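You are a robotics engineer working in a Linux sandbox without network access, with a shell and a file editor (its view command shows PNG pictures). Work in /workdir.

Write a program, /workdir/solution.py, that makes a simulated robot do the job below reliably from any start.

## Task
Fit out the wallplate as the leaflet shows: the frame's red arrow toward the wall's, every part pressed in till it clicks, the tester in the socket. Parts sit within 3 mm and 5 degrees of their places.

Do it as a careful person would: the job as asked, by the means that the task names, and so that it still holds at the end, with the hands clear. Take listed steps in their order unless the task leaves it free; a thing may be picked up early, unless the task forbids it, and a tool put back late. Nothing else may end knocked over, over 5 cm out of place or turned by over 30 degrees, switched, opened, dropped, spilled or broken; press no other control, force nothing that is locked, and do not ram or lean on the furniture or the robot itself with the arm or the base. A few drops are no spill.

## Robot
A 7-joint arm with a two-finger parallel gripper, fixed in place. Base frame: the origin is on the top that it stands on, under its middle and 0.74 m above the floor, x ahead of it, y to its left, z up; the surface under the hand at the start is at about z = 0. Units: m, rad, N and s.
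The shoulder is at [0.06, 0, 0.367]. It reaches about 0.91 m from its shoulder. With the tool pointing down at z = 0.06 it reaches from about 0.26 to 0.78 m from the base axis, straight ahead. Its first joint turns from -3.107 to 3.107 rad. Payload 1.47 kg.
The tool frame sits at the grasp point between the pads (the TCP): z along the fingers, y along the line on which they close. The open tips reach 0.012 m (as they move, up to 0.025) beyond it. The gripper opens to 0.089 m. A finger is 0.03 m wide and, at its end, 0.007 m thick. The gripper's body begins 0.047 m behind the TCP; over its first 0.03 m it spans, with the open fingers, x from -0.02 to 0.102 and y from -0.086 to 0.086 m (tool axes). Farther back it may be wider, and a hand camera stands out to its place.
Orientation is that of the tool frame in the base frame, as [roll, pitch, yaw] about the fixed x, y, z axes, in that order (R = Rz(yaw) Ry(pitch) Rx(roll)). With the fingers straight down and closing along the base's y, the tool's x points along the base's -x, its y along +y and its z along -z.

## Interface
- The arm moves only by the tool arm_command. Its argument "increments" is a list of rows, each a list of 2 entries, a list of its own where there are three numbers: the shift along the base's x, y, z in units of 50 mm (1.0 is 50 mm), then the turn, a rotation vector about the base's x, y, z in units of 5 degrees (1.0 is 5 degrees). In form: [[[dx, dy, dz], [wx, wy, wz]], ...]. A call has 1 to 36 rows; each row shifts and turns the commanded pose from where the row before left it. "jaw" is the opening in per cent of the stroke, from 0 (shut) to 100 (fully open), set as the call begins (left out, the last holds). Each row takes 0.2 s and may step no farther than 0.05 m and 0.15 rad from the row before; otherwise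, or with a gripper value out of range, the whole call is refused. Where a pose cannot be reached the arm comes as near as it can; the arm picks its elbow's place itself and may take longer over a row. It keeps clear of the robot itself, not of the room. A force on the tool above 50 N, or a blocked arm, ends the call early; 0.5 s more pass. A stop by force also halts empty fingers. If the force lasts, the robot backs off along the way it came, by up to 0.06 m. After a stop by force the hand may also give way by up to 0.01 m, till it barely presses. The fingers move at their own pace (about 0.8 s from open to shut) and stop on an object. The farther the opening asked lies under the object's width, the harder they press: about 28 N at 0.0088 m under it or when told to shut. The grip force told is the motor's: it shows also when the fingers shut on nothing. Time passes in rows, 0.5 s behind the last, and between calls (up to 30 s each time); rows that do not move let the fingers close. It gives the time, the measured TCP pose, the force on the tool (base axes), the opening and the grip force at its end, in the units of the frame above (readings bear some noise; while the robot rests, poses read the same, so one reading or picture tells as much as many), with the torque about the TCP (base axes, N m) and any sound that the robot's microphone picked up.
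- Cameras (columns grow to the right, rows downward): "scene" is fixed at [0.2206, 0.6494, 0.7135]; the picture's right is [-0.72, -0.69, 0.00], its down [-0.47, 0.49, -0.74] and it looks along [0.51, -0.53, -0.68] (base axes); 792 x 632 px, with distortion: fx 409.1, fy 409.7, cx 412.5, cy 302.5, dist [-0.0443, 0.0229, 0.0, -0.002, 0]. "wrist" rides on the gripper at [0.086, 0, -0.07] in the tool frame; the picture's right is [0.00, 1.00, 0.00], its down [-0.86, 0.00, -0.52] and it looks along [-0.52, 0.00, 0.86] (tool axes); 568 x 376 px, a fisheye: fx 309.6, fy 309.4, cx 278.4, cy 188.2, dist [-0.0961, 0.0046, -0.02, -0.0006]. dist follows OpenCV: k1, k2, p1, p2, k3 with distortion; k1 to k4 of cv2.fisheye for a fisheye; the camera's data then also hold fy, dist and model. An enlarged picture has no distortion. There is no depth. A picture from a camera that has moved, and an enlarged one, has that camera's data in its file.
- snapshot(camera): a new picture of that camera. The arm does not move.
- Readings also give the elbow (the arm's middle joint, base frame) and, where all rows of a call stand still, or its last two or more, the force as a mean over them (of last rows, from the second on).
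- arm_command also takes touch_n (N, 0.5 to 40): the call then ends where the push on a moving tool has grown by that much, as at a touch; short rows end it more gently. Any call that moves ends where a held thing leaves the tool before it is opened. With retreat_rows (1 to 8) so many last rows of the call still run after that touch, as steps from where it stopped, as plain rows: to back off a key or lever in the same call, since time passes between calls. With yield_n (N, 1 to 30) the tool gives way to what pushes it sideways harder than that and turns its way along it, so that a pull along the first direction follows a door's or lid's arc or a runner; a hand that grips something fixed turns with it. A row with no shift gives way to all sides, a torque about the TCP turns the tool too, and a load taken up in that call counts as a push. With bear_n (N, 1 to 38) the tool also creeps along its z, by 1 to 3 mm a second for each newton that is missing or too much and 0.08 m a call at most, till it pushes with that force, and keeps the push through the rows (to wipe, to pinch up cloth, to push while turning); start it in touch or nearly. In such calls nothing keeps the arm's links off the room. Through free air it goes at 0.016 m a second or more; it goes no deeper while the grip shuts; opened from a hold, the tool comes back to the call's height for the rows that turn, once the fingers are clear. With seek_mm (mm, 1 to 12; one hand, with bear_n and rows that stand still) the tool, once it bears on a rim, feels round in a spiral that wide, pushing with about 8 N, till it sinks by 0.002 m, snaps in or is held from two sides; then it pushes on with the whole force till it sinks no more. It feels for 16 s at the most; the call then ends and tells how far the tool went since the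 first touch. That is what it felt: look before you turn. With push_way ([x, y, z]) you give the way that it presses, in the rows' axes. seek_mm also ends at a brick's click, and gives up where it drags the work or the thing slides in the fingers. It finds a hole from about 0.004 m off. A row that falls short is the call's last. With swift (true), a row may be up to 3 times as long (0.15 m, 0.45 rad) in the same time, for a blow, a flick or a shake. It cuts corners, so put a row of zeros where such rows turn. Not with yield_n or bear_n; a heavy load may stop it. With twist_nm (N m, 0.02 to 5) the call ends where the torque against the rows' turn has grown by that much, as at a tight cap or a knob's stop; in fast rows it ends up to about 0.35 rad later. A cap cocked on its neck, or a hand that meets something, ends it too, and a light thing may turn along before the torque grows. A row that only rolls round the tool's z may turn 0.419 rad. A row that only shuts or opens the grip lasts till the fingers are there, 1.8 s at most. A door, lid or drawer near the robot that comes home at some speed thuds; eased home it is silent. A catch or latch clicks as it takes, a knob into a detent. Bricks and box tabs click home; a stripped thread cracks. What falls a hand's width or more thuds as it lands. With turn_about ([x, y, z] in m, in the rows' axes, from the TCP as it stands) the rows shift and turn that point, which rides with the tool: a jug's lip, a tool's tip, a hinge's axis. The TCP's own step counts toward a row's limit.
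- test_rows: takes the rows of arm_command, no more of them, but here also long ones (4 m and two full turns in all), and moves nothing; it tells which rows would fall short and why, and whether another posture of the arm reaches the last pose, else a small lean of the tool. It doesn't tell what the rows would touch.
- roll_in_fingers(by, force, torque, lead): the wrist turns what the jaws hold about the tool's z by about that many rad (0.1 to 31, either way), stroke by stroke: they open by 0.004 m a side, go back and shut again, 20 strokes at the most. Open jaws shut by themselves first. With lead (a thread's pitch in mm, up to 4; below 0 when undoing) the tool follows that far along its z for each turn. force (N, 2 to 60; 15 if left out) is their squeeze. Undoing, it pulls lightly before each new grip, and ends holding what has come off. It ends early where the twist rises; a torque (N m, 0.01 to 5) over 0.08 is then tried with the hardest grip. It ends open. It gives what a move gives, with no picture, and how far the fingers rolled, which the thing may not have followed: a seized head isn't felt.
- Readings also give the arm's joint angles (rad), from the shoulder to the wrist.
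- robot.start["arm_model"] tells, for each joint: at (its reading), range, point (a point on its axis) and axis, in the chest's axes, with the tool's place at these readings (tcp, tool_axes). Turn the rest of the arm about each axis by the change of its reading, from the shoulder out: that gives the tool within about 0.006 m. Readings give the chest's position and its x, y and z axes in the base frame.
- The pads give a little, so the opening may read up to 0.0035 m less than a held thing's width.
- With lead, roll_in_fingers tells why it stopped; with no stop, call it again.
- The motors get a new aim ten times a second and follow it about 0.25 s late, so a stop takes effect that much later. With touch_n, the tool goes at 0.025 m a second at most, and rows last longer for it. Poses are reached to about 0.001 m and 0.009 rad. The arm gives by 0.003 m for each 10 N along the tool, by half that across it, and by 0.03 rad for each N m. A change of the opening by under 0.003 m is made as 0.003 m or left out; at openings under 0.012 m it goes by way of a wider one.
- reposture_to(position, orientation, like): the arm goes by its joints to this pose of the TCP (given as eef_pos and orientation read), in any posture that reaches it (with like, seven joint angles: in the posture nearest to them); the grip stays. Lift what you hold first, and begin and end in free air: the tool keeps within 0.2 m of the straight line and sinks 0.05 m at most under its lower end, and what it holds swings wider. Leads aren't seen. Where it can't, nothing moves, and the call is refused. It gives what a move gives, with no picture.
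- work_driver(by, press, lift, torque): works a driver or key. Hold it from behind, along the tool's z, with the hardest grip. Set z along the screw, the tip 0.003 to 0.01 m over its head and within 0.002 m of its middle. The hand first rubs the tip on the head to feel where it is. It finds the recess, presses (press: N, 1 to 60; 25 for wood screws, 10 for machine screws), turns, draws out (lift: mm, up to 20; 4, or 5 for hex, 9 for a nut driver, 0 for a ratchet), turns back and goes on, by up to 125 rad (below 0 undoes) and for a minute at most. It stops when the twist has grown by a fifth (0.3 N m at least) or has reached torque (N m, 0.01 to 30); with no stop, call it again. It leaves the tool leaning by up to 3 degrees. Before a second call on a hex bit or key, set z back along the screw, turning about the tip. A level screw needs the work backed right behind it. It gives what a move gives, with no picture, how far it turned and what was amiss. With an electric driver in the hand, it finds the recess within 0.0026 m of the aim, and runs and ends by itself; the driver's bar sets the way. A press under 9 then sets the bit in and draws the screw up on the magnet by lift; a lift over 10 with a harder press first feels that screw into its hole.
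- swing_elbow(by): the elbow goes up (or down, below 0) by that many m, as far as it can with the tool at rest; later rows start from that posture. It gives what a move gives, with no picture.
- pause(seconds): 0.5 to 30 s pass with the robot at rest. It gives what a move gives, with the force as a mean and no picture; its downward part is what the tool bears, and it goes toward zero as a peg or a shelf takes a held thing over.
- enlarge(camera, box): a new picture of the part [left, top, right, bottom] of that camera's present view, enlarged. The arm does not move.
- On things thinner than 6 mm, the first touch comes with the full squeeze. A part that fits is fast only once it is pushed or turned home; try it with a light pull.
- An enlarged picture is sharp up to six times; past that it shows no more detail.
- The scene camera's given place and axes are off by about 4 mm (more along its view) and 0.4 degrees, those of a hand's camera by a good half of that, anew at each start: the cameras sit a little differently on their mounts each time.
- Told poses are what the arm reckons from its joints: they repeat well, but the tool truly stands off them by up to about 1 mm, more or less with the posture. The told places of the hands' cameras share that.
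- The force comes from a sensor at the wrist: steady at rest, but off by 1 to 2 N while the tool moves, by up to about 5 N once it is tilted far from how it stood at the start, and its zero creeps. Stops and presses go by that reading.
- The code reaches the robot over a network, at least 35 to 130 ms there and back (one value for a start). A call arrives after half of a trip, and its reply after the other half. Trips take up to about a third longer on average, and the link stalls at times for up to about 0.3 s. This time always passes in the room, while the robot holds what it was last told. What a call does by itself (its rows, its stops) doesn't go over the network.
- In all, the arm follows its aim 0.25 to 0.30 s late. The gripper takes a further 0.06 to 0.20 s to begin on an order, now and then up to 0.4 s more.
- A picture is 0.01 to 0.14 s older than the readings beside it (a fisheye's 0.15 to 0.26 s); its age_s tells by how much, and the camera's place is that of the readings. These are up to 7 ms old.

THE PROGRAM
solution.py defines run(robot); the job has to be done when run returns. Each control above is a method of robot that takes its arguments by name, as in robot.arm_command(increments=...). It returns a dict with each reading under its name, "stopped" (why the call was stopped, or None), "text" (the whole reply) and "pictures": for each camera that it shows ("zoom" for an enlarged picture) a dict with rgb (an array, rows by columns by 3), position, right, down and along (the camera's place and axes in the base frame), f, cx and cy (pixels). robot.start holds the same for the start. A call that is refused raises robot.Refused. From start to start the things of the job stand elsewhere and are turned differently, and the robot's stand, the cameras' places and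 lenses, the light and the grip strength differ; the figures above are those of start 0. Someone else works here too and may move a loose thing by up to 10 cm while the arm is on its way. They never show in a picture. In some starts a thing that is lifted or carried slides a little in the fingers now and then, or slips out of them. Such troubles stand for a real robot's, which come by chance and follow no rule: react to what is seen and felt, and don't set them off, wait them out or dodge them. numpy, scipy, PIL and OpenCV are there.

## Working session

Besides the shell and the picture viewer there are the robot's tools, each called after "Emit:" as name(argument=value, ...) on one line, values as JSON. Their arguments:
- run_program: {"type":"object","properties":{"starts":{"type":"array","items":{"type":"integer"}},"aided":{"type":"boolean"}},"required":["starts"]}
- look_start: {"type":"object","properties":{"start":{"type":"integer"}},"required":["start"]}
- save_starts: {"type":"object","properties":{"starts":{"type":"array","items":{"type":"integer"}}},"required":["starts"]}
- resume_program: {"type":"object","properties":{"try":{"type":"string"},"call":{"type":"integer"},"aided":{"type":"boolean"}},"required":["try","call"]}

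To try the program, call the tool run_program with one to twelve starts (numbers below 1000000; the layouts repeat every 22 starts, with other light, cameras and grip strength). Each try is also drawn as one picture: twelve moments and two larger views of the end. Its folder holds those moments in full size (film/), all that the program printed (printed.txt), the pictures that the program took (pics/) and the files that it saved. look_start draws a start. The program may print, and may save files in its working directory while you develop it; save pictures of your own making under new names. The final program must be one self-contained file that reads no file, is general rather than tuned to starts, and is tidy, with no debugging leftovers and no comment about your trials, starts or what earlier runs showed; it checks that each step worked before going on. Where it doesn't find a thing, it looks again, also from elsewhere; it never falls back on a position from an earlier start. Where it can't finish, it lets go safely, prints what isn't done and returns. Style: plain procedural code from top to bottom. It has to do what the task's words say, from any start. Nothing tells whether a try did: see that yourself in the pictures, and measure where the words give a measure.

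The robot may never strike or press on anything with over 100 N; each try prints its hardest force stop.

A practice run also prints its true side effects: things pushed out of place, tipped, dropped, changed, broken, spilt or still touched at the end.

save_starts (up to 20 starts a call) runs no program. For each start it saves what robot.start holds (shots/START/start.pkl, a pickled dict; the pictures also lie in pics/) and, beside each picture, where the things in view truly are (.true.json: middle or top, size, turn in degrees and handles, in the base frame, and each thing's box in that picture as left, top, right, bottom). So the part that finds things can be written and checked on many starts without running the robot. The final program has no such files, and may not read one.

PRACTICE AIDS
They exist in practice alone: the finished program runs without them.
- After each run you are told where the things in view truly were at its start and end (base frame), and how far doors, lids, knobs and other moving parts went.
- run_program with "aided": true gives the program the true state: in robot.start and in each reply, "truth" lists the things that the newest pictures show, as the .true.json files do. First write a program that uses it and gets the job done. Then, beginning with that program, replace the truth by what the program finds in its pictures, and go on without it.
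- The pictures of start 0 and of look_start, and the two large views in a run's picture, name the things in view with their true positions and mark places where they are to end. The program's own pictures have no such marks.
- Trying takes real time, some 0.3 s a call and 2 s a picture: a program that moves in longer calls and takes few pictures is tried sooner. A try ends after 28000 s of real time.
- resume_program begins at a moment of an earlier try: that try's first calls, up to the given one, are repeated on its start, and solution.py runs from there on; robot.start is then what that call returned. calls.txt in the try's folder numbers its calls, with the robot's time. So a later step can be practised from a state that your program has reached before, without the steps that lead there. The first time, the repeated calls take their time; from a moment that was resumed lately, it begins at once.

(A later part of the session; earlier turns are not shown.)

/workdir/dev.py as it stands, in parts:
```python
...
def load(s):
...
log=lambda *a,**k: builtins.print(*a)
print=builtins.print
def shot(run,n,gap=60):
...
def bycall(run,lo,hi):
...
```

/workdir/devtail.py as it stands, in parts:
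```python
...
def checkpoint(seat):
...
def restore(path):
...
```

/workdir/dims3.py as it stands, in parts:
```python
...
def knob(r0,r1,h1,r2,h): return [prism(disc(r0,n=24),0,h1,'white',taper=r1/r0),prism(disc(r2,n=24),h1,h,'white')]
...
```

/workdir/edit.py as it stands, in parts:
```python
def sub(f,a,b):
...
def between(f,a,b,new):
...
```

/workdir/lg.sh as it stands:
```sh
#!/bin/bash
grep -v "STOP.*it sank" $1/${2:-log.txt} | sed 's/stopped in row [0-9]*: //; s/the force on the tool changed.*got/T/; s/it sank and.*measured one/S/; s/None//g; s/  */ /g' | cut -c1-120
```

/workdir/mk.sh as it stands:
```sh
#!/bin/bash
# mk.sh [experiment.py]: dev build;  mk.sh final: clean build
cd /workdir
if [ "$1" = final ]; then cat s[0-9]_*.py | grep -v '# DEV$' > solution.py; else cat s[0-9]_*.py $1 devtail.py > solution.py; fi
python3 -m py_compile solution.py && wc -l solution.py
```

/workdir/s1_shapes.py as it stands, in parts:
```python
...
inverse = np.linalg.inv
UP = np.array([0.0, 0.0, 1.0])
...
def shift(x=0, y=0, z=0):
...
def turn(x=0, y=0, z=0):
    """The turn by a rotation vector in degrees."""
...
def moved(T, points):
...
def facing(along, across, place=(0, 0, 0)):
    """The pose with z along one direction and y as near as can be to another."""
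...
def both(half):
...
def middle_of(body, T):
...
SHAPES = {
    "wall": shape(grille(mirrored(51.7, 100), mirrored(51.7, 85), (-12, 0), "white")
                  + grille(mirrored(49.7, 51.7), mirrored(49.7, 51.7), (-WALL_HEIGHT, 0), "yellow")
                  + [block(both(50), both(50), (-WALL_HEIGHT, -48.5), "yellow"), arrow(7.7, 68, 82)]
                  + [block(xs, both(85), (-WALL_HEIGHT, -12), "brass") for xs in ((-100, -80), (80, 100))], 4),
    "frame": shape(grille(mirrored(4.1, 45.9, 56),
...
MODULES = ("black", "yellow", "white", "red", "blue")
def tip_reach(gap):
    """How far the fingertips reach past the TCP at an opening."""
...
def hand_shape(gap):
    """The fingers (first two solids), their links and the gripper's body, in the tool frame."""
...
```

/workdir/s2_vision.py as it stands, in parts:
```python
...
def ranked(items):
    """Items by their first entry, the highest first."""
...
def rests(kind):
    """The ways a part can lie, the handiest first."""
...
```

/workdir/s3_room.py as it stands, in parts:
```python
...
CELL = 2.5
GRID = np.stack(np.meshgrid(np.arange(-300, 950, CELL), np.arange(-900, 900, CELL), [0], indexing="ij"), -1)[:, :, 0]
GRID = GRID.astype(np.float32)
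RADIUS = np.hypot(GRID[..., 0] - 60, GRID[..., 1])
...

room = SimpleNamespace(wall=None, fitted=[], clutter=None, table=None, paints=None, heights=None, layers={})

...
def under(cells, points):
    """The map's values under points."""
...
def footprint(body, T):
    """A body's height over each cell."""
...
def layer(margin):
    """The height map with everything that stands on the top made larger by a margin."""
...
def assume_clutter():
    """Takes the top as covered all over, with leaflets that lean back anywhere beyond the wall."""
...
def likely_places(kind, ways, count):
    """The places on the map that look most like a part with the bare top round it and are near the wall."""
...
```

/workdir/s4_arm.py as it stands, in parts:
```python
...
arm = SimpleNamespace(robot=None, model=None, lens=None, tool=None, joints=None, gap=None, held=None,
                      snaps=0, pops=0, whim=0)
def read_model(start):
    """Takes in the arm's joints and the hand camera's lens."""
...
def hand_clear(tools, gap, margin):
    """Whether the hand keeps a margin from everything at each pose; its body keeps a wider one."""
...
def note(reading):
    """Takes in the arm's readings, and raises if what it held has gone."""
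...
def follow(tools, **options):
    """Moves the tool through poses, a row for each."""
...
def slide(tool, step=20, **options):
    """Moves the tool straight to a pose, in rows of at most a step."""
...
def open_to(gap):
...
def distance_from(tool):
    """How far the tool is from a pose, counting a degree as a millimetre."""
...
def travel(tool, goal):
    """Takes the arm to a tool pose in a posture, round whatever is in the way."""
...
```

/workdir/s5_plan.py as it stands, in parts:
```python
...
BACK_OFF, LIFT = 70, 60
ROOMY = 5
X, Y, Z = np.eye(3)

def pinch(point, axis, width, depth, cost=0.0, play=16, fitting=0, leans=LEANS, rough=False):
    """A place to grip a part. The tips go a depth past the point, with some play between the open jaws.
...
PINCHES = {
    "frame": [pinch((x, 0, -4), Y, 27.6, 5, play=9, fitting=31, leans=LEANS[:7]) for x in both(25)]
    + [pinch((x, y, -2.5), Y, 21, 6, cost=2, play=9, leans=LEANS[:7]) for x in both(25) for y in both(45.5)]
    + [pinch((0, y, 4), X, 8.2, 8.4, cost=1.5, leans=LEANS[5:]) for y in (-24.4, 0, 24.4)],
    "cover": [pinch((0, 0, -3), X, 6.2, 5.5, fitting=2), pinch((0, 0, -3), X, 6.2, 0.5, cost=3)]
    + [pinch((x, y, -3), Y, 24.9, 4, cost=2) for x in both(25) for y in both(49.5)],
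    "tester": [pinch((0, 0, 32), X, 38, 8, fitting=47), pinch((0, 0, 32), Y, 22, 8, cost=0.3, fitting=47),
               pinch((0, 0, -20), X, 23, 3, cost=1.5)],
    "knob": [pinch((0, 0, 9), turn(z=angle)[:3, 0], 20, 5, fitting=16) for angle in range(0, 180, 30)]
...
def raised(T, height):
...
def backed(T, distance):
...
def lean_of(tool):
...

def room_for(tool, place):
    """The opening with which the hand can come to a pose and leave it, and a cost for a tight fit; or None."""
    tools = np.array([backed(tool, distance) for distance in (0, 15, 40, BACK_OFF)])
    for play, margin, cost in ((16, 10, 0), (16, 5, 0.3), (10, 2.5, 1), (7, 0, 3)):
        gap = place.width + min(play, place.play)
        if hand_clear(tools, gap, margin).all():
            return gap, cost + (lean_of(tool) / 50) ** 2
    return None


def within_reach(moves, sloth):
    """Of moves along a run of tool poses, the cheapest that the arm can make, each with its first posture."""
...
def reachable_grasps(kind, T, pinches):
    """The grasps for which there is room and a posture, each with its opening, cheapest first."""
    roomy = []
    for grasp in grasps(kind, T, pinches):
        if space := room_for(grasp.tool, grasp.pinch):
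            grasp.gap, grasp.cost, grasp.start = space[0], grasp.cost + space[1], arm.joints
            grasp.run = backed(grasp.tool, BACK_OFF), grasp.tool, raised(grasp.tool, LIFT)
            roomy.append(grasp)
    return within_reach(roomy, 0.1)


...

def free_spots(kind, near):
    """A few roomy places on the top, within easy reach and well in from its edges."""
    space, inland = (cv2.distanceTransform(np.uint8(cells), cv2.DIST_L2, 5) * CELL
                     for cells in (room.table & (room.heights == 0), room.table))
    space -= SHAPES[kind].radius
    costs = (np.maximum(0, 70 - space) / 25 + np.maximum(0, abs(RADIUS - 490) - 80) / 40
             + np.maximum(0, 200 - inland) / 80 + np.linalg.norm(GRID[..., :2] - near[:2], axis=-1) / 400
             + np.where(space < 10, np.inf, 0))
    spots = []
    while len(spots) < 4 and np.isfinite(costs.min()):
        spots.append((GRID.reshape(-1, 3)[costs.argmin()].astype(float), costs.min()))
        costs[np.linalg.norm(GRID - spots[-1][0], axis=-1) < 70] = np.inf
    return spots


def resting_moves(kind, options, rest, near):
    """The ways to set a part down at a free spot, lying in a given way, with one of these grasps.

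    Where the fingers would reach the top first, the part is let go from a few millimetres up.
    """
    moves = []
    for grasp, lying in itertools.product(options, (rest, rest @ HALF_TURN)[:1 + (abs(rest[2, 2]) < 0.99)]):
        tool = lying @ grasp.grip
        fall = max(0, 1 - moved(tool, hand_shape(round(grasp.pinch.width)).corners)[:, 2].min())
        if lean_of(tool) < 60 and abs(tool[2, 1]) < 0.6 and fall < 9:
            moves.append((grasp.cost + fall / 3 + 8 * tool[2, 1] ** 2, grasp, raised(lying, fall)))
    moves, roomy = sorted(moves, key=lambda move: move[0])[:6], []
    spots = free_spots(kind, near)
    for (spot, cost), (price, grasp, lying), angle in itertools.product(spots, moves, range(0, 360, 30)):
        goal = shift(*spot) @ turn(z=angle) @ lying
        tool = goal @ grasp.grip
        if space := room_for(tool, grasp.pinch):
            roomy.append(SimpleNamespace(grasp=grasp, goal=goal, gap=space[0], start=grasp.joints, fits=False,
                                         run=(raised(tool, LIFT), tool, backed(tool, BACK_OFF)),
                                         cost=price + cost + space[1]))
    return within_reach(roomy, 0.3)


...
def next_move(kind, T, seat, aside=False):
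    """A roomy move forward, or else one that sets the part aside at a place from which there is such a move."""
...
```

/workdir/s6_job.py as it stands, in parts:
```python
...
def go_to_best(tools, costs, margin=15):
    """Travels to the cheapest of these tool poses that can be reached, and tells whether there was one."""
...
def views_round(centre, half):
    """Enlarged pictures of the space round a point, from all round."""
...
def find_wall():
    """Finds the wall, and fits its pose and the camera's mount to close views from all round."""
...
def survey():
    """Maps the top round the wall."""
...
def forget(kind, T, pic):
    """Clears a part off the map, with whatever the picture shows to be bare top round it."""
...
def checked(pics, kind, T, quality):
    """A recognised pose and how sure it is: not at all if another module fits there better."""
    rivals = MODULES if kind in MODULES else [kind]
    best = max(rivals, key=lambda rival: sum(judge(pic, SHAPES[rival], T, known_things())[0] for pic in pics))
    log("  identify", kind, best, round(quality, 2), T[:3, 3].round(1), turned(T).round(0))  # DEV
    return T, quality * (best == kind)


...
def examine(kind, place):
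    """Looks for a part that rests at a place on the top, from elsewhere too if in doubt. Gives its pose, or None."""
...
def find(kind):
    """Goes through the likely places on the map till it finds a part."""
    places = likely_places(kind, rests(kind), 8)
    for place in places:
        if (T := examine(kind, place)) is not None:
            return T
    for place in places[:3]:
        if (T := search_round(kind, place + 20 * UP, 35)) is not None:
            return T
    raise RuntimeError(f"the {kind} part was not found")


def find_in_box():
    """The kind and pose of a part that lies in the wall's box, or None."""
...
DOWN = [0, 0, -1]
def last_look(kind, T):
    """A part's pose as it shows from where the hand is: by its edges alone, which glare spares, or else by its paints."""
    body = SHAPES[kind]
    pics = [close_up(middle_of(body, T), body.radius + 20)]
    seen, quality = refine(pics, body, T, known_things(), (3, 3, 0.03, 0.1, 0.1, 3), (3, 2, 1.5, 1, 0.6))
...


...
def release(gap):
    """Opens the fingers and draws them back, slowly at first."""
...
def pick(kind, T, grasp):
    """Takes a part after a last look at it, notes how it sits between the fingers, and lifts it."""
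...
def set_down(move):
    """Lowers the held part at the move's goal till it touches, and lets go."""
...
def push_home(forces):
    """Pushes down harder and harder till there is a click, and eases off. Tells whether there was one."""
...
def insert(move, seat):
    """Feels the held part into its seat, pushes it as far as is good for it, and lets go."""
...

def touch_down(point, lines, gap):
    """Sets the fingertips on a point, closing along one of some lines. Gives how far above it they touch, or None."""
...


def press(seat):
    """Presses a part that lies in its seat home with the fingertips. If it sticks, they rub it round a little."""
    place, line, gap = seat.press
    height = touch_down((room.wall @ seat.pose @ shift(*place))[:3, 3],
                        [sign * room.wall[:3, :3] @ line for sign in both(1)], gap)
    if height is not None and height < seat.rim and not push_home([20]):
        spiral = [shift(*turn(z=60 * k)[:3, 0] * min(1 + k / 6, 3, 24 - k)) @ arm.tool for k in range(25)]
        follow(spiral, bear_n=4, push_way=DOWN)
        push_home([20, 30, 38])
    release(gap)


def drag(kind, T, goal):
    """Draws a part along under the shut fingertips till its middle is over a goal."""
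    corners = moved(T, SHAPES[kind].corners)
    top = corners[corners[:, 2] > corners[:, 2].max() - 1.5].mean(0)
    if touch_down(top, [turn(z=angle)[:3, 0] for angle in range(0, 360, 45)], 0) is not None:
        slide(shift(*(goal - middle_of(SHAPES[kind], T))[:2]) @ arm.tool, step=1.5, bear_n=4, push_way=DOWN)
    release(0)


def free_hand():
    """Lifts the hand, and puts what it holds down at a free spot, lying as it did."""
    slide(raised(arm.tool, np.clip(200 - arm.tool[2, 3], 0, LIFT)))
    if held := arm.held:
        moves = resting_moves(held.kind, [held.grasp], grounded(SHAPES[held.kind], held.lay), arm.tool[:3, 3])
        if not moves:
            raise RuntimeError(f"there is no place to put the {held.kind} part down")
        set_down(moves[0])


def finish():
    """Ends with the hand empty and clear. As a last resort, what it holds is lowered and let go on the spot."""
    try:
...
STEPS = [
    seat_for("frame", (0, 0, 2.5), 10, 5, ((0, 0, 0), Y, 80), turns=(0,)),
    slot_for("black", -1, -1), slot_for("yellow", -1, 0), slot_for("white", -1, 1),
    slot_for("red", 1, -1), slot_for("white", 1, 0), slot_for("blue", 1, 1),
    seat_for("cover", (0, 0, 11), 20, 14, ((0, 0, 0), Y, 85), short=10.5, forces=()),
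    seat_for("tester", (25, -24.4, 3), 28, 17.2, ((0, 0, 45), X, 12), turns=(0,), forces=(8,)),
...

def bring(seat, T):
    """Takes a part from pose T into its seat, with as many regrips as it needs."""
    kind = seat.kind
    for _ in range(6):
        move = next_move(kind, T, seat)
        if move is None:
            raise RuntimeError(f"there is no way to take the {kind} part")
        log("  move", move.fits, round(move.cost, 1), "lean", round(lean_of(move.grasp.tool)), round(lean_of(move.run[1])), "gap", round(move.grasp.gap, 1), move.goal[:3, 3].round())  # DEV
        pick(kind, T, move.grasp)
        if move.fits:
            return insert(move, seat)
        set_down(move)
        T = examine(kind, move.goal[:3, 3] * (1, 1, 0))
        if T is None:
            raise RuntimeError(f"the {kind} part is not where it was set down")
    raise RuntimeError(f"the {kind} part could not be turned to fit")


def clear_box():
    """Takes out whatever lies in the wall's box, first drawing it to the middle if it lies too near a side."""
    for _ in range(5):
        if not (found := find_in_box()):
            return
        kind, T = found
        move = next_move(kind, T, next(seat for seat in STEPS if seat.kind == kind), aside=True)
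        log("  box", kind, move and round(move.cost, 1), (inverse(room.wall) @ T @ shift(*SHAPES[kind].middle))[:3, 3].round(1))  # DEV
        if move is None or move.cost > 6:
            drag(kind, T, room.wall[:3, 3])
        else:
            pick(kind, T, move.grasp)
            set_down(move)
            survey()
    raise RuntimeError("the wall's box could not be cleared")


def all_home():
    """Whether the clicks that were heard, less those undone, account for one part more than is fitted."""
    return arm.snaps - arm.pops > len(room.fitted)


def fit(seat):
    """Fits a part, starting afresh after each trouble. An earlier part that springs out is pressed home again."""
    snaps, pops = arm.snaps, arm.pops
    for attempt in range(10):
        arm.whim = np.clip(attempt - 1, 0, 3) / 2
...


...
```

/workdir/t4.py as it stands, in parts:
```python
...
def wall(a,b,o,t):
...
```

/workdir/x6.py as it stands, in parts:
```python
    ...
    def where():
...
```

```bash
cd /workdir && cat edit.py && mkdir -p bak && cp s*_*.py bak/ && python3 - <<'E'
from edit import *
sub('s5_plan.py','''pinch((0, 0, 32), Y, 22, 8, cost=0.3, fitting=47),
               pinch((0, 0, -20), X, 23, 3, cost=1.5)],''','''pinch((0, 0, 32), Y, 22, 8, cost=0.3, fitting=47)],''')
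sub('s5_plan.py','ROOMY = 5\n','ROOMY, CRAMPED = 5, 6\n')
sub('s5_plan.py','''def room_for(tool, place):
    """The opening with which the hand can come to a pose and leave it, and a cost for a tight fit; or None."""''','''def room_for(tool, width, most_play):
    """The opening with which the hand can come to a pose and leave it, and a cost for a tight fit; or None."""''')
sub('s5_plan.py','gap = place.width + min(play, place.play)','gap = width + min(play, most_play)')
sub('s5_plan.py','room_for(grasp.tool, grasp.pinch)','room_for(grasp.tool, grasp.pinch.width, grasp.pinch.play)')
sub('s5_plan.py','room_for(tool, grasp.pinch)','room_for(tool, grasp.pinch.width, grasp.pinch.play)')
between('s5_plan.py','def free_spots(','    spots = []\n','''def spot_costs(kind):
    """How poor a place each cell is for a part, which wants room, easy reach and no edge near; and the room there."""
    space, inland = (cv2.distanceTransform(np.uint8(cells), cv2.DIST_L2, 5) * CELL
                     for cells in (room.table & (room.heights == 0), room.table))
    space -= SHAPES[kind].radius
    return (np.maximum(0, 70 - space) / 25 + np.maximum(0, abs(RADIUS - 490) - 80) / 40
            + np.maximum(0, 200 - inland) / 80), space


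def free_spots(kind, near):
    """A few good places on the top for a part, with their costs."""
    costs, space = spot_costs(kind)
    costs += np.where(space < 10, np.inf, np.linalg.norm(GRID[..., :2] - near[:2], axis=-1) / 400)
''')
open('s5_plan.py','a').write('''

def open_places(kind, T):
    """The clearly better places to which a part that lies on the top can slide freely, the best first."""
    costs, found = spot_costs(kind)[0], []
    middle, points = middle_of(SHAPES[kind], T), moved(T, SHAPES[kind].marks)
    for angle in range(0, 360, 15) if points[:, 2].min() < 3 else []:
        ways = np.arange(0, 91, 5)[:, None] * turn(z=angle)[:3, 0]
        hits = (under(layer(2.5), points + ways[:, None]) > points[:, 2] + 3).sum(1)
        free = ways[np.cumprod(np.diff(hits, prepend=hits[0]) <= 0) > 0]
        found += [(under(costs, middle) - under(costs, middle + way) - np.linalg.norm(way) / 100, middle + way)
                  for way in free[6::3]]
    return [place for gain, place in ranked(found)[:12] if gain > 0.5]


def drag_move(kind, T, places):
    """The best way to draw a part under the shut fingertips to the first of some places that allows it, or None."""
    corners = moved(T, SHAPES[kind].corners)
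    top = corners[corners[:, 2] > corners[:, 2].max() - 1.5].mean(0)
    touches = []
    for angle, lean, roll in itertools.product(range(0, 360, 30), (0, 15, 30, 45), range(0, 360, 90)):
        axes = turn(z=angle) @ turn(y=180 + lean) @ turn(z=roll)
        tips = moved(axes, hand_shape(0).corners)
        tool = shift(*top - tips[tips[:, 2] < tips[:, 2].min() + 1].mean(0)) @ axes
        if (lean or not roll) and (space := room_for(tool, 0, 0)):
            touches.append((tool, space[1]))
    for place in places:
        way = shift(*(place - middle_of(SHAPES[kind], T))[:2])
        moves = [SimpleNamespace(grasp=None, goal=way @ T, start=arm.joints, fits=False, cost=cost,
                                 run=(backed(raised(tool, 8), BACK_OFF), tool, way @ tool))
                 for tool, cost in touches if room_for(way @ tool, 0, 0) and room_for((way @ tool + tool) / 2, 0, 0)]
        if moves := within_reach(moves, 0.1):
            return moves[0]
    return None
''')
between('s6_job.py','def touch_down(','def free_hand(','''def press(seat):
    """Presses a part that lies in its seat home with the fingertips. If it sticks, they rub it round a little."""
    place, line, gap = seat.press
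    open_to(gap)
    tools = np.array([backed(room.wall @ seat.pose @ facing(-Z, sign * line, place), tip_reach(gap) + 35)
                      for sign in both(1)])
    if not go_to_best(tools, (0, 0), margin=2.5):
        raise RuntimeError(f"the {seat.kind} part is out of the fingertips' reach")
    level = arm.tool[2, 3] - 35
    slide(raised(arm.tool, -37), step=2, touch_n=3)
    log("  down", round(arm.tool[2, 3] - level, 1))  # DEV
    if arm.tool[2, 3] - level < seat.rim and not push_home([20]):
        spiral = [shift(*turn(z=60 * k)[:3, 0] * min(1 + k / 6, 3, 24 - k)) @ arm.tool for k in range(25)]
        follow(spiral, bear_n=4, push_way=DOWN)
        push_home([20, 30, 38])
    release(gap)


def drag(move):
    """Sets the shut fingertips on a part and draws it along."""
    above, first, last = move.run
    open_to(0)
    travel(above, move.joints)
    slide(raised(first, 8), step=5, touch_n=4)
    slide(raised(first, -4), step=1, touch_n=3)
    log("  down", (arm.tool - first)[:3, 3].round(1))  # DEV
    if distance_from(first) < 8:
        slide(last @ inverse(first) @ arm.tool, step=1.5, bear_n=5, push_way=DOWN)
        log("  dragged", (arm.tool - last)[:3, 3].round(1))  # DEV
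    slide(backed(raised(arm.tool, 8), BACK_OFF))


''')
between('s6_job.py','def bring(','def all_home(','''def bring(seat, T):
    """Takes a part from pose T into its seat with as many regrips as it needs, first drawing it out if it is cramped."""
    kind = seat.kind
    for count in range(7):
        room.last_place = T[:3, 3] * (1, 1, 0)
        move = next_move(kind, T, seat)
        log("  cost", move and round(move.cost, 1))  # DEV
        if move is None or (move.cost > CRAMPED and count < 2):
            move = drag_move(kind, T, open_places(kind, T)) or move
        if move is None:
            raise RuntimeError(f"there is no way to take the {kind} part")
        log("  move", move.fits, round(move.cost, 1), "lean", round(lean_of(move.grasp.tool if move.grasp else move.run[0])), round(lean_of(move.run[1])), "gap", move.grasp and round(move.grasp.gap, 1), move.goal[:3, 3].round())  # DEV
        if move.grasp is None:
            drag(move)
        else:
            pick(kind, T, move.grasp)
            if move.fits:
                return insert(move, seat)
            set_down(move)
        T = examine(kind, middle_of(SHAPES[kind], move.goal) * (1, 1, 0))
        if T is None:
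            raise RuntimeError(f"the {kind} part is not where it was left")
    raise RuntimeError(f"the {kind} part could not be turned to fit")


def clear_box():
    """Takes out whatever lies in the wall's box, first drawing it to the middle if it lies too near a side."""
    for _ in range(5):
        if not (found := find_in_box()):
            return
        kind, T = found
        move = next_move(kind, T, next(seat for seat in STEPS if seat.kind == kind), aside=True)
        log("  box", kind, move and round(move.cost, 1), (inverse(room.wall) @ T @ shift(*SHAPES[kind].middle))[:3, 3].round(1))  # DEV
        if (move is None or move.cost > CRAMPED) and (way := drag_move(kind, T, [room.wall[:3, 3]])):
            drag(way)
        elif move:
            pick(kind, T, move.grasp)
            set_down(move)
            survey()
    raise RuntimeError("the wall's box could not be cleared")


''')
E
grep -n "def guesses_at" -A8 s2_vision.py; ls runs/021_start9/pics | grep zoom | tail -5; python3 - <<'E'
from dev import *
print(bycall('021_start9',1168,1200), bycall('021_start9',1900,1960), bycall('021_start18',545,575))
E
```

```text
def sub(f,a,b):
    s=open('/workdir/'+f).read(); assert s.count(a)==1,(f,s.count(a),a); open('/workdir/'+f,'w').write(s.replace(a,b))
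def between(f,a,b,new):
    s=open('/workdir/'+f).read(); i=s.index(a); j=s.index(b,i) if b else len(s); open('/workdir/'+f,'w').write(s[:i]+new+s[j:])
233:def guesses_at(kind, place, ways):
234-    """A part's poses at a place, in the given ways of lying and all round."""
235-    def headings(rest):
236-        if abs(rest[2, 2]) < 0.99:
237-            return range(0, 360, 15)
238-        return [0] if kind == "knob" else range(0, 180, 10)
239-    return [shift(*place) @ turn(z=angle) @ rest for rest in ways for angle in headings(rest)]
240-
241-
975_zoom.png
979_zoom.json
979_zoom.png
983_zoom.json
983_zoom.png
['1239_zoom', '1245_wrist', '1248_wrist', '1251_wrist', '1255_wrist', '1258_wrist', '1261_wrist', '1264_wrist', '1267_wrist'] ['1988_zoom', '1996_zoom', '2005_zoom', '2010_zoom', '2018_zoom', '2024_wrist', '2028_wrist', '2032_wrist', '2036_wrist', '2040_wrist', '2043_wrist', '2046_wrist'] ['603_zoom', '612_zoom', '619_zoom', '626_zoom']
```

```bash
cd /workdir && python3 - <<'E'
from edit import *
sub('s6_job.py','        room.last_place = T[:3, 3] * (1, 1, 0)\n','        room.last_seen = [middle_of(SHAPES[kind], T) * (1, 1, 0)]\n')
sub('s3_room.py','paints=None, heights=None, layers={})','paints=None, heights=None, layers={},\n                       last_seen=[])')
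sub('s6_job.py','''    """Goes through the likely places on the map till it finds a part."""
    places = likely_places(kind, rests(kind), 8)''','''    """Looks for a part where it was last seen, if it has been, and then at the likely places on the map."""
    places = room.last_seen + likely_places(kind, rests(kind), 8)''')
sub('s6_job.py','for place in places[:3]:','for place in places[:4]:')
sub('s6_job.py','    snaps, pops = arm.snaps, arm.pops\n','    snaps, pops, room.last_seen = arm.snaps, arm.pops, []\n')
sub('s6_job.py','''    """A recognised pose and how sure it is: not at all if another module fits there better."""''','''    """A recognised pose and how sure it is: not at all if another module fits better, and less for the plain knob."""''')
sub('s6_job.py','return T, quality * (best == kind)','return T, quality * (best == kind) - 0.1 * (kind == "knob")')
sub('s6_job.py','''"""A part's pose as it shows from where the hand is: by its edges alone, which glare spares, or else by its paints."""''','''"""A part's pose as it shows from the hand's place: by its edges, which glare spares, or else by its paints."""''')
sub('s6_job.py','''"""Takes a part from pose T into its seat with as many regrips as it needs, first drawing it out if it is cramped."""''','''"""Takes a part from pose T into its seat with as many regrips as it needs. A cramped one is drawn out first."""''')
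E
cat > t29.py <<'E'
from dev import *
for run,st,kind,T,name in (('021_start18',8,'tester',shift(172.2,58.9,11.1)@turn(86,-31,-31),'603_zoom'),('021_start18',8,'tester',shift(152.3,34.3,11.1)@turn(86,-32,-32),'603_zoom'),
   ('021_start9',9,'knob',shift(544.2,-96.8,0),'1239_zoom'),('021_start9',9,'knob',shift(561.8,53.3,10.1)@turn(91,6,6),'2010_zoom')):
    restore(f'runs/{run}/state{st}.pkl');arm.joints=np.array([0,0,0,1.5,0,1.5,0.])
    forget(kind,T,shot(run,name));t0=time.time()
    mv=next_move(kind,T,STEPS[st]);print(run,'next',mv and mv.cost,round(time.time()-t0,1))
    for n in range(2):
        P=open_places(kind,T);print(np.round(P[:3]),round(time.time()-t0,1))
        d=drag_move(kind,T,P);print('drag',d and (round(d.cost,1),lean_of(d.run[1]).round(),d.run[1][:3,1].round(2),d.goal[:3,3].round()),round(time.time()-t0,1))
        if d is None: break
        T=d.goal;mv=next_move(kind,T,STEPS[st]);print('  then',mv and (mv.fits,mv.cost))
        if mv and mv.cost<6: break
E
python3 t29.py
```

```text
021_start18 next 8.243039452834461 3.6
[[209. 127.  11.]
 [201. 114.  11.]
 [228. 113.  11.]] 3.7
drag None 3.9
021_start18 next None 2.4
[[231.   1.  11.]
 [222. -21.  11.]
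 [216.   5.  11.]] 2.4
drag None 2.6
021_start9 next None 1.8
[[454. -97.   7.]
 [486. -81.   7.]
 [469. -97.   7.]] 1.8
drag None 1.9
021_start9 next None 2.0
[[595.  14.  10.]
 [602.  23.  10.]
 [585.   7.  10.]] 2.0
drag None 2.2
```

```bash
cd /workdir && cat > t30.py <<'E'
from dev import *
run,st,kind,T,name=('021_start18',8,'tester',shift(172.2,58.9,11.1)@turn(86,-31,-31),'603_zoom')
restore(f'runs/{run}/state{st}.pkl');arm.joints=np.array([0,0,0,1.5,0,1.5,0.])
forget(kind,T,shot(run,name))
corners = moved(T, SHAPES[kind].corners)
top = corners[corners[:, 2] > corners[:, 2].max() - 1.5].mean(0);print(top,middle_of(SHAPES[kind],T))
def show(x,y):
  i,j=int((x+300)/CELL),int((y+900)/CELL);h=room.heights[i-16:i+17:2,j-16:j+17:2][::-1,::-1]
  for r in h: print(' '.join('%3d'%v if v else '  .' for v in r))
show(*top[:2])
for angle, lean, roll in itertools.product(range(0, 360, 30), (0, 15, 30, 45,55), range(0, 360, 90)):
        axes = turn(z=angle) @ turn(y=180 + lean) @ turn(z=roll)
        tips = moved(axes, hand_shape(0).corners)
        tool = shift(*top - tips[tips[:, 2] < tips[:, 2].min() + 1].mean(0)) @ axes
        if s:=room_for(tool,0,0): print(angle,lean,roll,s,tool[:3,3].round())
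run,st,kind,T,name=('021_start9',9,'knob',shift(544.2,-96.8,0),'1239_zoom')
restore(f'runs/{run}/state{st}.pkl');forget(kind,T,shot(run,name));show(544,-97)
run,st,kind,T,name=('021_start9',9,'knob',shift(561.8,53.3,10.1)@turn(91,6,6),'2010_zoom')
restore(f'runs/{run}/state{st}.pkl');forget(kind,T,shot(run,name));show(562,53)
E
python3 t30.py
```

```text
[154.98636912  38.11522222  22.20583403] [163.90976124  48.88642318  11.11484995]
  .   .   .   .   .   .   .   .   .   .   .   .   .   .   .   .   .
  .   .   .   .   .   .   .   .   .   .   .   .   .   .   .   .   .
  .   .   .   .   .   .   .   .   .   .   .   .   .   .   .   .   .
  .   .   .   .   .   .   .   .   .   .   .   .   .   .   .   .   .
  .   .   .   .   .   .   .   .   .   .   .   .   .   .   .   .   .
  .   .   .   .   .   .   .   .   .   .   .   .   .   .   .   .   .
  .   .   .   .   .   .   .   .   .   .   .   .   .   .   .   .   .
  .   .   .   .   .   .   .   .   .   .   .   .   .   .   .   .   .
  .   .   .   .   .   .   .   .   .   .   .   .   .   .   .   .   .
  .   .   .   .   .   .   .   .   .   .   .   .   .   .   .   .   .
  .   .   .   .   .   .   .   .   .   .   .   .   .   .   .   .   .
100 100 100 100 100 100 100 100 100 100 100 100 100 100 100 100 100
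100 100 100 100 100 100 100 100 100 100 100 100 100 100 100 100 100
100 100 100 100 100 100 100 100 100 100 100 100 430 430 430 430 430
100 100 100 100 100 100 100 100 100 100 430 430 430 430 430 430 430
100 100 100 100 100 100 100 100 430 430 430 430 430 430 430 430 430
100 100 100 100 100 100 100 430 430 430 430 430 430 430 430 430 430
  .   .   .   .   . 100 100 100 100 107 115 123 131 138 146 154 162
  .   .   .   .   .   . 100 100 100 100 107 115 123 131 139 146 154
  .   .   .   .   .   .   . 100 100 100 100 107 115 123 131 139 146
  .   .   .   .   .   .   .   . 100 100 100 100 107 115 123 131 139
  .   .   .   .   .   .   .   .   . 100 100 100 100 107 115 123 131
  .   .   .   .   .   .   .   .   .   . 100 100 100 100 107 115 123
  .   .   .   .   .   .   .   .   .   .   . 100 100 100 100 107 115
  .   .   .   .   .   .   .   .   .   .   .   . 100 100 100 100 108
  .   .   .   .   .   .   .   .   .   .   .   .   . 100 100 100 100
  .   .   .   .   .   .   .   .   .   .   .   .   .   . 100 100 100
  .   .   .   .   .   .   .   .   .   .   .   .   .   .   . 100 100
  .   .   .   .   .   .   .   .   .   .   .   .   .   .   .   . 100
  .   .   .   .   .   .   .   .   .   .   .   .   .   .   .   .   .
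  .   .   .   .   .   .   .   .   .   .   .   .   .   .   .   .   .
  .   .   .   .   .   .   .   .   .   .   .   .   .   .   .   .   .
  .   .   .   .   .   .   .   .   .   .   .   .   .   .   .   .   .
  .   .   .   .   .   .   .   .   .   .   .   .   .   .   .   .   .
  .   .   .   .   .   .   .   .   .   .   .   .   .   .   .   .   .
 52   .   .   .   .   .   .   .   .   .   .   .   .   .   .   .   .
 52  52   .   .   .   .   .   .   .   .   .   .   .   .   .   .   .
 52  52  52   .   .   .   .   .   .   .   .   .   .   .   .   .   .
 52  52  52  52   .   .   .   .   .   .   .   .   .   .   .   .   .
 52  52  52  52  52   .   .   .   .   .   .   .   .   .   .   .   .
 52  52  52  52  52  52   .   .   .   .   .   .   .   .   .   .   .
 52  52  52  52  52  52  52   .   .   .   .   .   .   .   .   .   .
 63  52  52  52  52  52  52  52   .   .   .   .   .   .   .   .   .
 63  63  52  52  52  52  52  52  52   .   .   .   .   .   .   .   .
 63  63  63  52  52  52  52  52  52  52   .   .   .   .   .   .   .
 63  63  63  63  52  52  52  52  52  52  52   .   .   .   .   .   .
 63  63  63  63  63  52  52  52  52  52  52  52   .   .   .   .   .
 63  63  63  63  63  63  52  52  52  52  52  52  52   .   .   .   .
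 63  63  63  63  63  63  63  52  52  52  52  52  52  52   .   .   .
 63  63  63  63  63  63  63  63  52  52  52  52  52  52  52   .   .
 55  63  63  63  63  63  63  63  63  52  52  52  52  52  52  52   .
```

```bash
cd /workdir && python3 - <<'E'
from edit import *
between('s5_plan.py','def drag_move(','    for place in places:\n        way = shift','''def touches(kind, T):
    """The tool poses that have room to set the shut fingertips on top of a part, each with a cost."""
    corners = moved(T, SHAPES[kind].corners)
    top, found = corners[corners[:, 2] > corners[:, 2].max() - 1.5], []
    for angle, lean, roll, share in itertools.product(range(0, 360, 20), (0, 15, 30, 42), range(0, 360, 90), (0, 0.6)):
        aside = turn(z=angle)[:3, 0]
        point = top.mean(0) + aside * share * ((top - top.mean(0)) @ aside).max()
        axes = turn(z=angle) @ turn(y=180 + lean) @ turn(z=roll)
        tips = moved(axes, hand_shape(0).corners)
        tool = shift(*point - tips[tips[:, 2] < tips[:, 2].min() + 0.1].mean(0)) @ axes
        if space := room_for(tool, 0, 0):
            found.append((tool, space[1] + share))
    return found


def drag_move(kind, T, places):
    """The best way to draw a part under the shut fingertips to the first of some places that allows it, or None."""
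    starts = touches(kind, T)
''')
sub('s5_plan.py','for tool, cost in touches if room_for(way @ tool, 0, 0) and room_for((way @ tool + tool) / 2, 0, 0)]','for tool, cost in starts if hand_clear(np.linspace(tool, way @ tool, 6), 0, 0).all()]')
E
python3 t29.py
```

```text
021_start18 next 8.243039452834461 2.2
[[209. 127.  11.]
 [201. 114.  11.]
 [228. 113.  11.]] 2.3
drag (np.float64(1.7), np.float64(42.0), array([ 0.7 ,  0.25, -0.67]), array([217., 137.,  11.])) 2.7
  then (False, np.float64(2.1200432538450227))
021_start18 next None 1.9
[[231.   1.  11.]
 [222. -21.  11.]
 [216.   5.  11.]] 1.9
drag None 2.6
021_start9 next None 2.1
[[454. -97.   7.]
 [486. -81.   7.]
 [469. -97.   7.]] 2.1
drag (np.float64(2.8), np.float64(42.0), array([ 0.7 , -0.25,  0.67]), array([454., -97.,   0.])) 2.8
  then (True, np.float64(0.7823226888729613))
021_start9 next None 2.2
[[595.  14.  10.]
 [602.  23.  10.]
 [585.   7.  10.]] 2.2
drag None 2.9
```

```bash
cd /workdir && nproc && cat > t31.py <<'E'
# Monte Carlo: parts lying close to obstacles
from dev import *
from multiprocessing import Pool
def job(seed):
    rng=np.random.default_rng(seed);run=rng.choice(['021_start18','021_start9','021_start15','021_start3','021_start16','021_start17','021_start5'])
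    st=int(rng.choice([1,2,4,6,8,9,9]));restore(f'runs/{run}/state{st}.pkl');arm.joints=np.array([0,0,0,1.5,0,1.5,0.]);kind=STEPS[st].kind;body=SHAPES[kind]
    big=footprint(SHAPES['wall'],room.wall)>0 if seed%2 else (room.heights>=100)
    d=cv2.distanceTransform(np.uint8(~big),cv2.DIST_L2,5)*CELL
    cells=GRID[(d>5)&(d<40)&room.table&(RADIUS<700)&(GRID[...,0]>120)]
    while True:
        R=rests(kind);w=rng.integers(min(len(R),3) if kind in MODULES else 2)
        T=shift(*cells[rng.integers(len(cells))])@turn(z=rng.uniform(0,360))@R[w]
        p=moved(T,body.marks)
        if under(room.heights,p).max()==0 and under(d,p).min()<10: break
    mv=next_move(kind,T,STEPS[st]);c=mv and mv.cost;dr=None
    if mv is None or mv.cost>6:
        P=open_places(kind,T);dr=drag_move(kind,T,P)
    return (seed,'wall' if seed%2 else 'tall',kind,w,round(float(under(d,p).min()),1),c and round(float(c),1),dr is not None, mv is None and dr is None and len(P))
if __name__=='__main__':
    with Pool(4) as p: R=p.map(job,range(int(sys.argv[1])),1)
    for where in ('wall','tall'):
      for kinds in (MODULES,('tester',),('knob',)):
        r=[x for x in R if x[1]==where and x[2] in kinds]
        print(where,kinds[0],len(r),'easy',sum(x[5] is not None and x[5]<=6 for x in r),'drag',sum(x[6] for x in r),'costly',sum(x[5] is not None and x[5]>6 and not x[6] for x in r),'none',sum(x[5] is None and not x[6] for x in r))
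    print([x for x in R if x[5] is None and not x[6]])
E
time python3 t31.py 160
```

```text
2multiprocessing.pool.RemoteTraceback: 
"""
Traceback (most recent call last):
  File "/workdir/t31.py", line 6, in job
    st=int(rng.choice([1,2,4,6,8,9,9]));restore(f'runs/{run}/state{st}.pkl');arm.joints=np.array([0,0,0,1.5,0,1.5,0.]);kind=STEPS[st].kind;body=SHAPES[kind]
                                        ~~~~~~~^^^^^^^^^^^^^^^^^^^^^^^^^^^^^
  File "<string>", line 31, in restore
FileNotFoundError: [Errno 2] No such file or directory: 'runs/021_start18/state9.pkl'
"""

The above exception was the direct cause of the following exception:

Traceback (most recent call last):
  File "/workdir/t31.py", line 20, in <module>
    with Pool(4) as p: R=p.map(job,range(int(sys.argv[1])),1)
                         ~~~~~^^^^^^^^^^^^^^^^^^^^^^^^^^^^^^^
FileNotFoundError: [Errno 2] No such file or directory: 'runs/021_start18/state9.pkl'

real	4m35.923s
user	9m1.711s
sys	0m1.191s
```

```bash
cd /workdir && sed -i "s/\['021_start18','021_start9'/['021_start11','021_start9'/; s/Pool(4)/Pool(2)/" t31.py && time python3 t31.py 160
```

```text
wall black 38 easy 33 drag 4 costly 1 none 0
wall tester 19 easy 17 drag 2 costly 0 none 0
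wall knob 23 easy 11 drag 12 costly 0 none 0
tall black 37 easy 15 drag 17 costly 2 none 3
tall tester 10 easy 7 drag 3 costly 0 none 0
tall knob 33 easy 2 drag 19 costly 2 none 10
[(2, 'tall', 'yellow', np.int64(1), 5.0, None, False, 0), (40, 'tall', 'knob', np.int64(0), 5.0, None, False, 12), (42, 'tall', 'knob', np.int64(1), 7.0, None, False, 11), (46, 'tall', 'knob', np.int64(1), 2.5, None, False, 12), (60, 'tall', 'red', np.int64(1), 3.5, None, False, 0), (72, 'tall', 'knob', np.int64(0), 7.0, None, False, 12), (74, 'tall', 'knob', np.int64(1), 7.0, None, False, 12), (84, 'tall', 'knob', np.int64(0), 2.5, None, False, 12), (98, 'tall', 'knob', np.int64(0), 5.5, None, False, 2), (100, 'tall', 'knob', np.int64(0), 5.5, None, False, 12), (120, 'tall', 'knob', np.int64(0), 2.5, None, False, 12), (124, 'tall', 'knob', np.int64(1), 5.5, None, False, 12), (130, 'tall', 'blue', np.int64(1), 5.0, None, False, 0)]
real	4m39.045s
user	9m6.841s
sys	0m1.121s
```

```bash
cd /workdir; cat x9.py; grep -n "DROP\|drop" runs/021_start*/log.txt | cut -c1-110 | head -40
```

```text
DROPS = {}
def which_start():
    import pickle, glob
    mine = np.array(arm.robot.start['pictures']['scene']['position'])
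    for f in glob.glob('/workdir/shots/*/start.pkl'):
        if np.allclose(pickle.load(open(f, 'rb'))['pictures']['scene']['position'], mine): return int(f.split('/')[-2])
    return -1
def hook(name, seat):
    if not DROPS:
        n = which_start(); rng = np.random.default_rng(100 + n + SALT); DROPS['n'] = n
        for k in rng.permutation(10)[:4 * (n in DROP_STARTS)]:
            DROPS[int(k)] = (rng.normal(size=2) * rng.choice([1, 10, 25]), rng.choice([0, 15, 40]))
    k = len(room.fitted)
    if k in DROPS:
        (x, y), z = DROPS.pop(k)
        slide(shift(0, 0, z + 5) @ arm.tool); slide(shift(x, y, 0) @ arm.tool)
        w = arm.held.width; arm.held = None; open_to(w + 6)
        tr = [t for t in arm.robot.snapshot(camera='wrist')['truth'] if seat.kind in t['name']]
        log('  DROP', round(x), round(y), z, [(t.get('middle')) for t in tr])
        raise RuntimeError('dev drop')
DROP_STARTS, SALT = (2, 4, 5, 9, 10, 19), 0
runs/021_start10/log.txt:18:  DROP 0 5 40 [None]
runs/021_start10/log.txt:19:Trouble with the frame part: dev drop.
runs/021_start10/log.txt:124:  DROP -4 22 15 [None]
runs/021_start10/log.txt:125:Trouble with the red part: dev drop.
runs/021_start10/log.txt:162:  DROP 19 -14 15 [None, None, None, None]
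runs/021_start10/log.txt:163:Trouble with the white part: dev drop.
runs/021_start10/log.txt:211:  DROP -6 -2 15 [None, None]
runs/021_start10/log.txt:212:Trouble with the blue part: dev drop.
runs/021_start19/log.txt:17:  DROP 1 0 15 [None]
runs/021_start19/log.txt:18:Trouble with the frame part: dev drop.
runs/021_start19/log.txt:79:  DROP -8 0 0 [None]
runs/021_start19/log.txt:80:Trouble with the yellow part: dev drop.
runs/021_start19/log.txt:173:  DROP -14 1 15 [None, None, None, None, None]
runs/021_start19/log.txt:174:Trouble with the white part: dev drop.
runs/021_start19/log.txt:245:  DROP -21 -8 40 [None]
runs/021_start19/log.txt:246:Trouble with the knob part: dev drop.
runs/021_start2/log.txt:59:  DROP -4 10 15 [None]
runs/021_start2/log.txt:60:Trouble with the yellow part: dev drop.
runs/021_start2/log.txt:149:  DROP -1 0 40 [None, None]
runs/021_start2/log.txt:150:Trouble with the blue part: dev drop.
runs/021_start2/log.txt:179:  DROP -22 19 40 [None]
runs/021_start2/log.txt:180:Trouble with the cover part: dev drop.
runs/021_start2/log.txt:217:  DROP -19 21 0 [None]
runs/021_start2/log.txt:218:Trouble with the tester part: dev drop.
runs/021_start4/log.txt:40:  DROP 26 -10 40 [None]
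runs/021_start4/log.txt:41:Trouble with the black part: dev drop.
runs/021_start4/log.txt:145:  DROP -7 -7 0 [None]
runs/021_start4/log.txt:146:Trouble with the red part: dev drop.
runs/021_start4/log.txt:216:  DROP 18 3 40 [None]
runs/021_start4/log.txt:217:Trouble with the cover part: dev drop.
runs/021_start4/log.txt:244:  DROP 22 19 40 [None]
runs/021_start4/log.txt:245:Trouble with the tester part: dev drop.
runs/021_start5/log.txt:38:  DROP 1 -2 0 [None]
runs/021_start5/log.txt:39:Trouble with the black part: dev drop.
runs/021_start5/log.txt:111:  DROP 0 -1 0 [None]
runs/021_start5/log.txt:112:Trouble with the red part: dev drop.
runs/021_start5/log.txt:149:  DROP -12 -12 15 [None, None, None, None, None]
runs/021_start5/log.txt:150:Trouble with the white part: dev drop.
runs/021_start5/log.txt:194:  DROP 20 40 0 [None]
runs/021_start5/log.txt:195:Trouble with the cover part: dev drop.
```

```bash
cd /workdir && ./lg.sh runs/021_start19 | sed -n '/STEP 9/,$p' | head -40; grep -n "knob" runs/021_start19/printed.txt | head
```

```text
STEP 9 knob call 1078 t 1663 cpu 231
 identify knob knob 0.88 [384.4 280.4 0.1] [-0. 0. -8.]
 margin 31
 move True 0.5 lean 0 0 gap 36 [564. 149. 64.]
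 last 0.89 [ 0.2 -0. -0. ]
 picked 20.0 of 20 [-0.4 0.3 0.4] bias [-1.3 -0. 1.9] [ 0. 0. -0.] 0.96
 hold 0.96 [-0.9 -0.1 0.4] [ 0. -0.3 -0.1]
 DROP -21 -8 40 []
Trouble with the knob part: dev drop.
 survey 8
 strange [0.426]
 identify knob knob 0.57 [543.8 139.8 64.6] [ 6. 4. 171.]
 margin 123
 move True 3.4 lean 1 4 gap 27 [564. 149. 64.]
 last 0.74 [ 0.4 0.2 -0. ]
 picked 19.7 of 20 [ 0.6 -0.7 0.4] bias [-1.1 0.2 1.5] [0. 1.9 0. ] 0.88
 hold 0.92 [-1.2 -0.2 1.3] [0. 0.9 0. ]
 touch [ 0. -0.1 1.4]
 push 20 [24.4 24.7 41.7] 1
 eased [-0.4 -0.1 -1. ]
The wallplate is fitted out.
END call 1173 t 1791 cpu 245
5:Trouble with the knob part: dev drop. @ 1100
```

```bash
cd /workdir && cat > x10.py <<'E'


def which_start():
    import pickle, glob
    mine = np.array(arm.robot.start['pictures']['scene']['position'])
    for f in glob.glob('/workdir/shots/*/start.pkl'):
        if np.allclose(pickle.load(open(f, 'rb'))['pictures']['scene']['position'], mine): return int(f.split('/')[-2])
    return -1
def experiment(robot):
    global insert
    n = which_start()
    read_model(robot.start); note(robot.start); assume_clutter()
    slide(raised(arm.tool, max(0, 340 - arm.tool[2, 3]))); find_wall(); survey()
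    checkpoint(STEPS[0])
    if n in (18, 12, 14):
        insert = lambda move, seat: log('would insert')
        bring(STEPS[8], find('tester'))
        return finish()
    T = find('knob')
    options = reachable_grasps('knob', T, PINCHES['knob'])
    lying = n % 2
    options = [g for g in options if (lean_of(g.tool) > 40) == bool(lying)]
    pick('knob', T, options[0])
    moves = []
    for a in range(0, 360, 30):
        goal = room.wall @ shift(*[(74, 20), (-74, -30), (20, -68), (-30, 68)][n // 2 % 4], 0) @ turn(z=a) @ rests('knob')[lying]
        tool = goal @ options[0].grip
        if lean_of(tool) < 60 and abs(tool[2, 1]) < 0.2:
            moves.append(SimpleNamespace(grasp=options[0], goal=goal, gap=30, start=arm.joints, cost=0, run=(raised(tool, LIFT), tool, backed(tool, BACK_OFF))))
    move = within_reach(moves, 0.3)[0]
    set_down(move)
    pics = views_round(room.wall[:3, 3] + 20 * UP, SHAPES['knob'].radius + 110)
    near = views_round(middle_of(SHAPES['knob'], move.goal), 40)
    pickle.dump(dict(pics=pics, near=near, goal=move.goal), open('knob.pkl', 'wb'))
E
./mk.sh x10.py
```

```text
1762 solution.py
```

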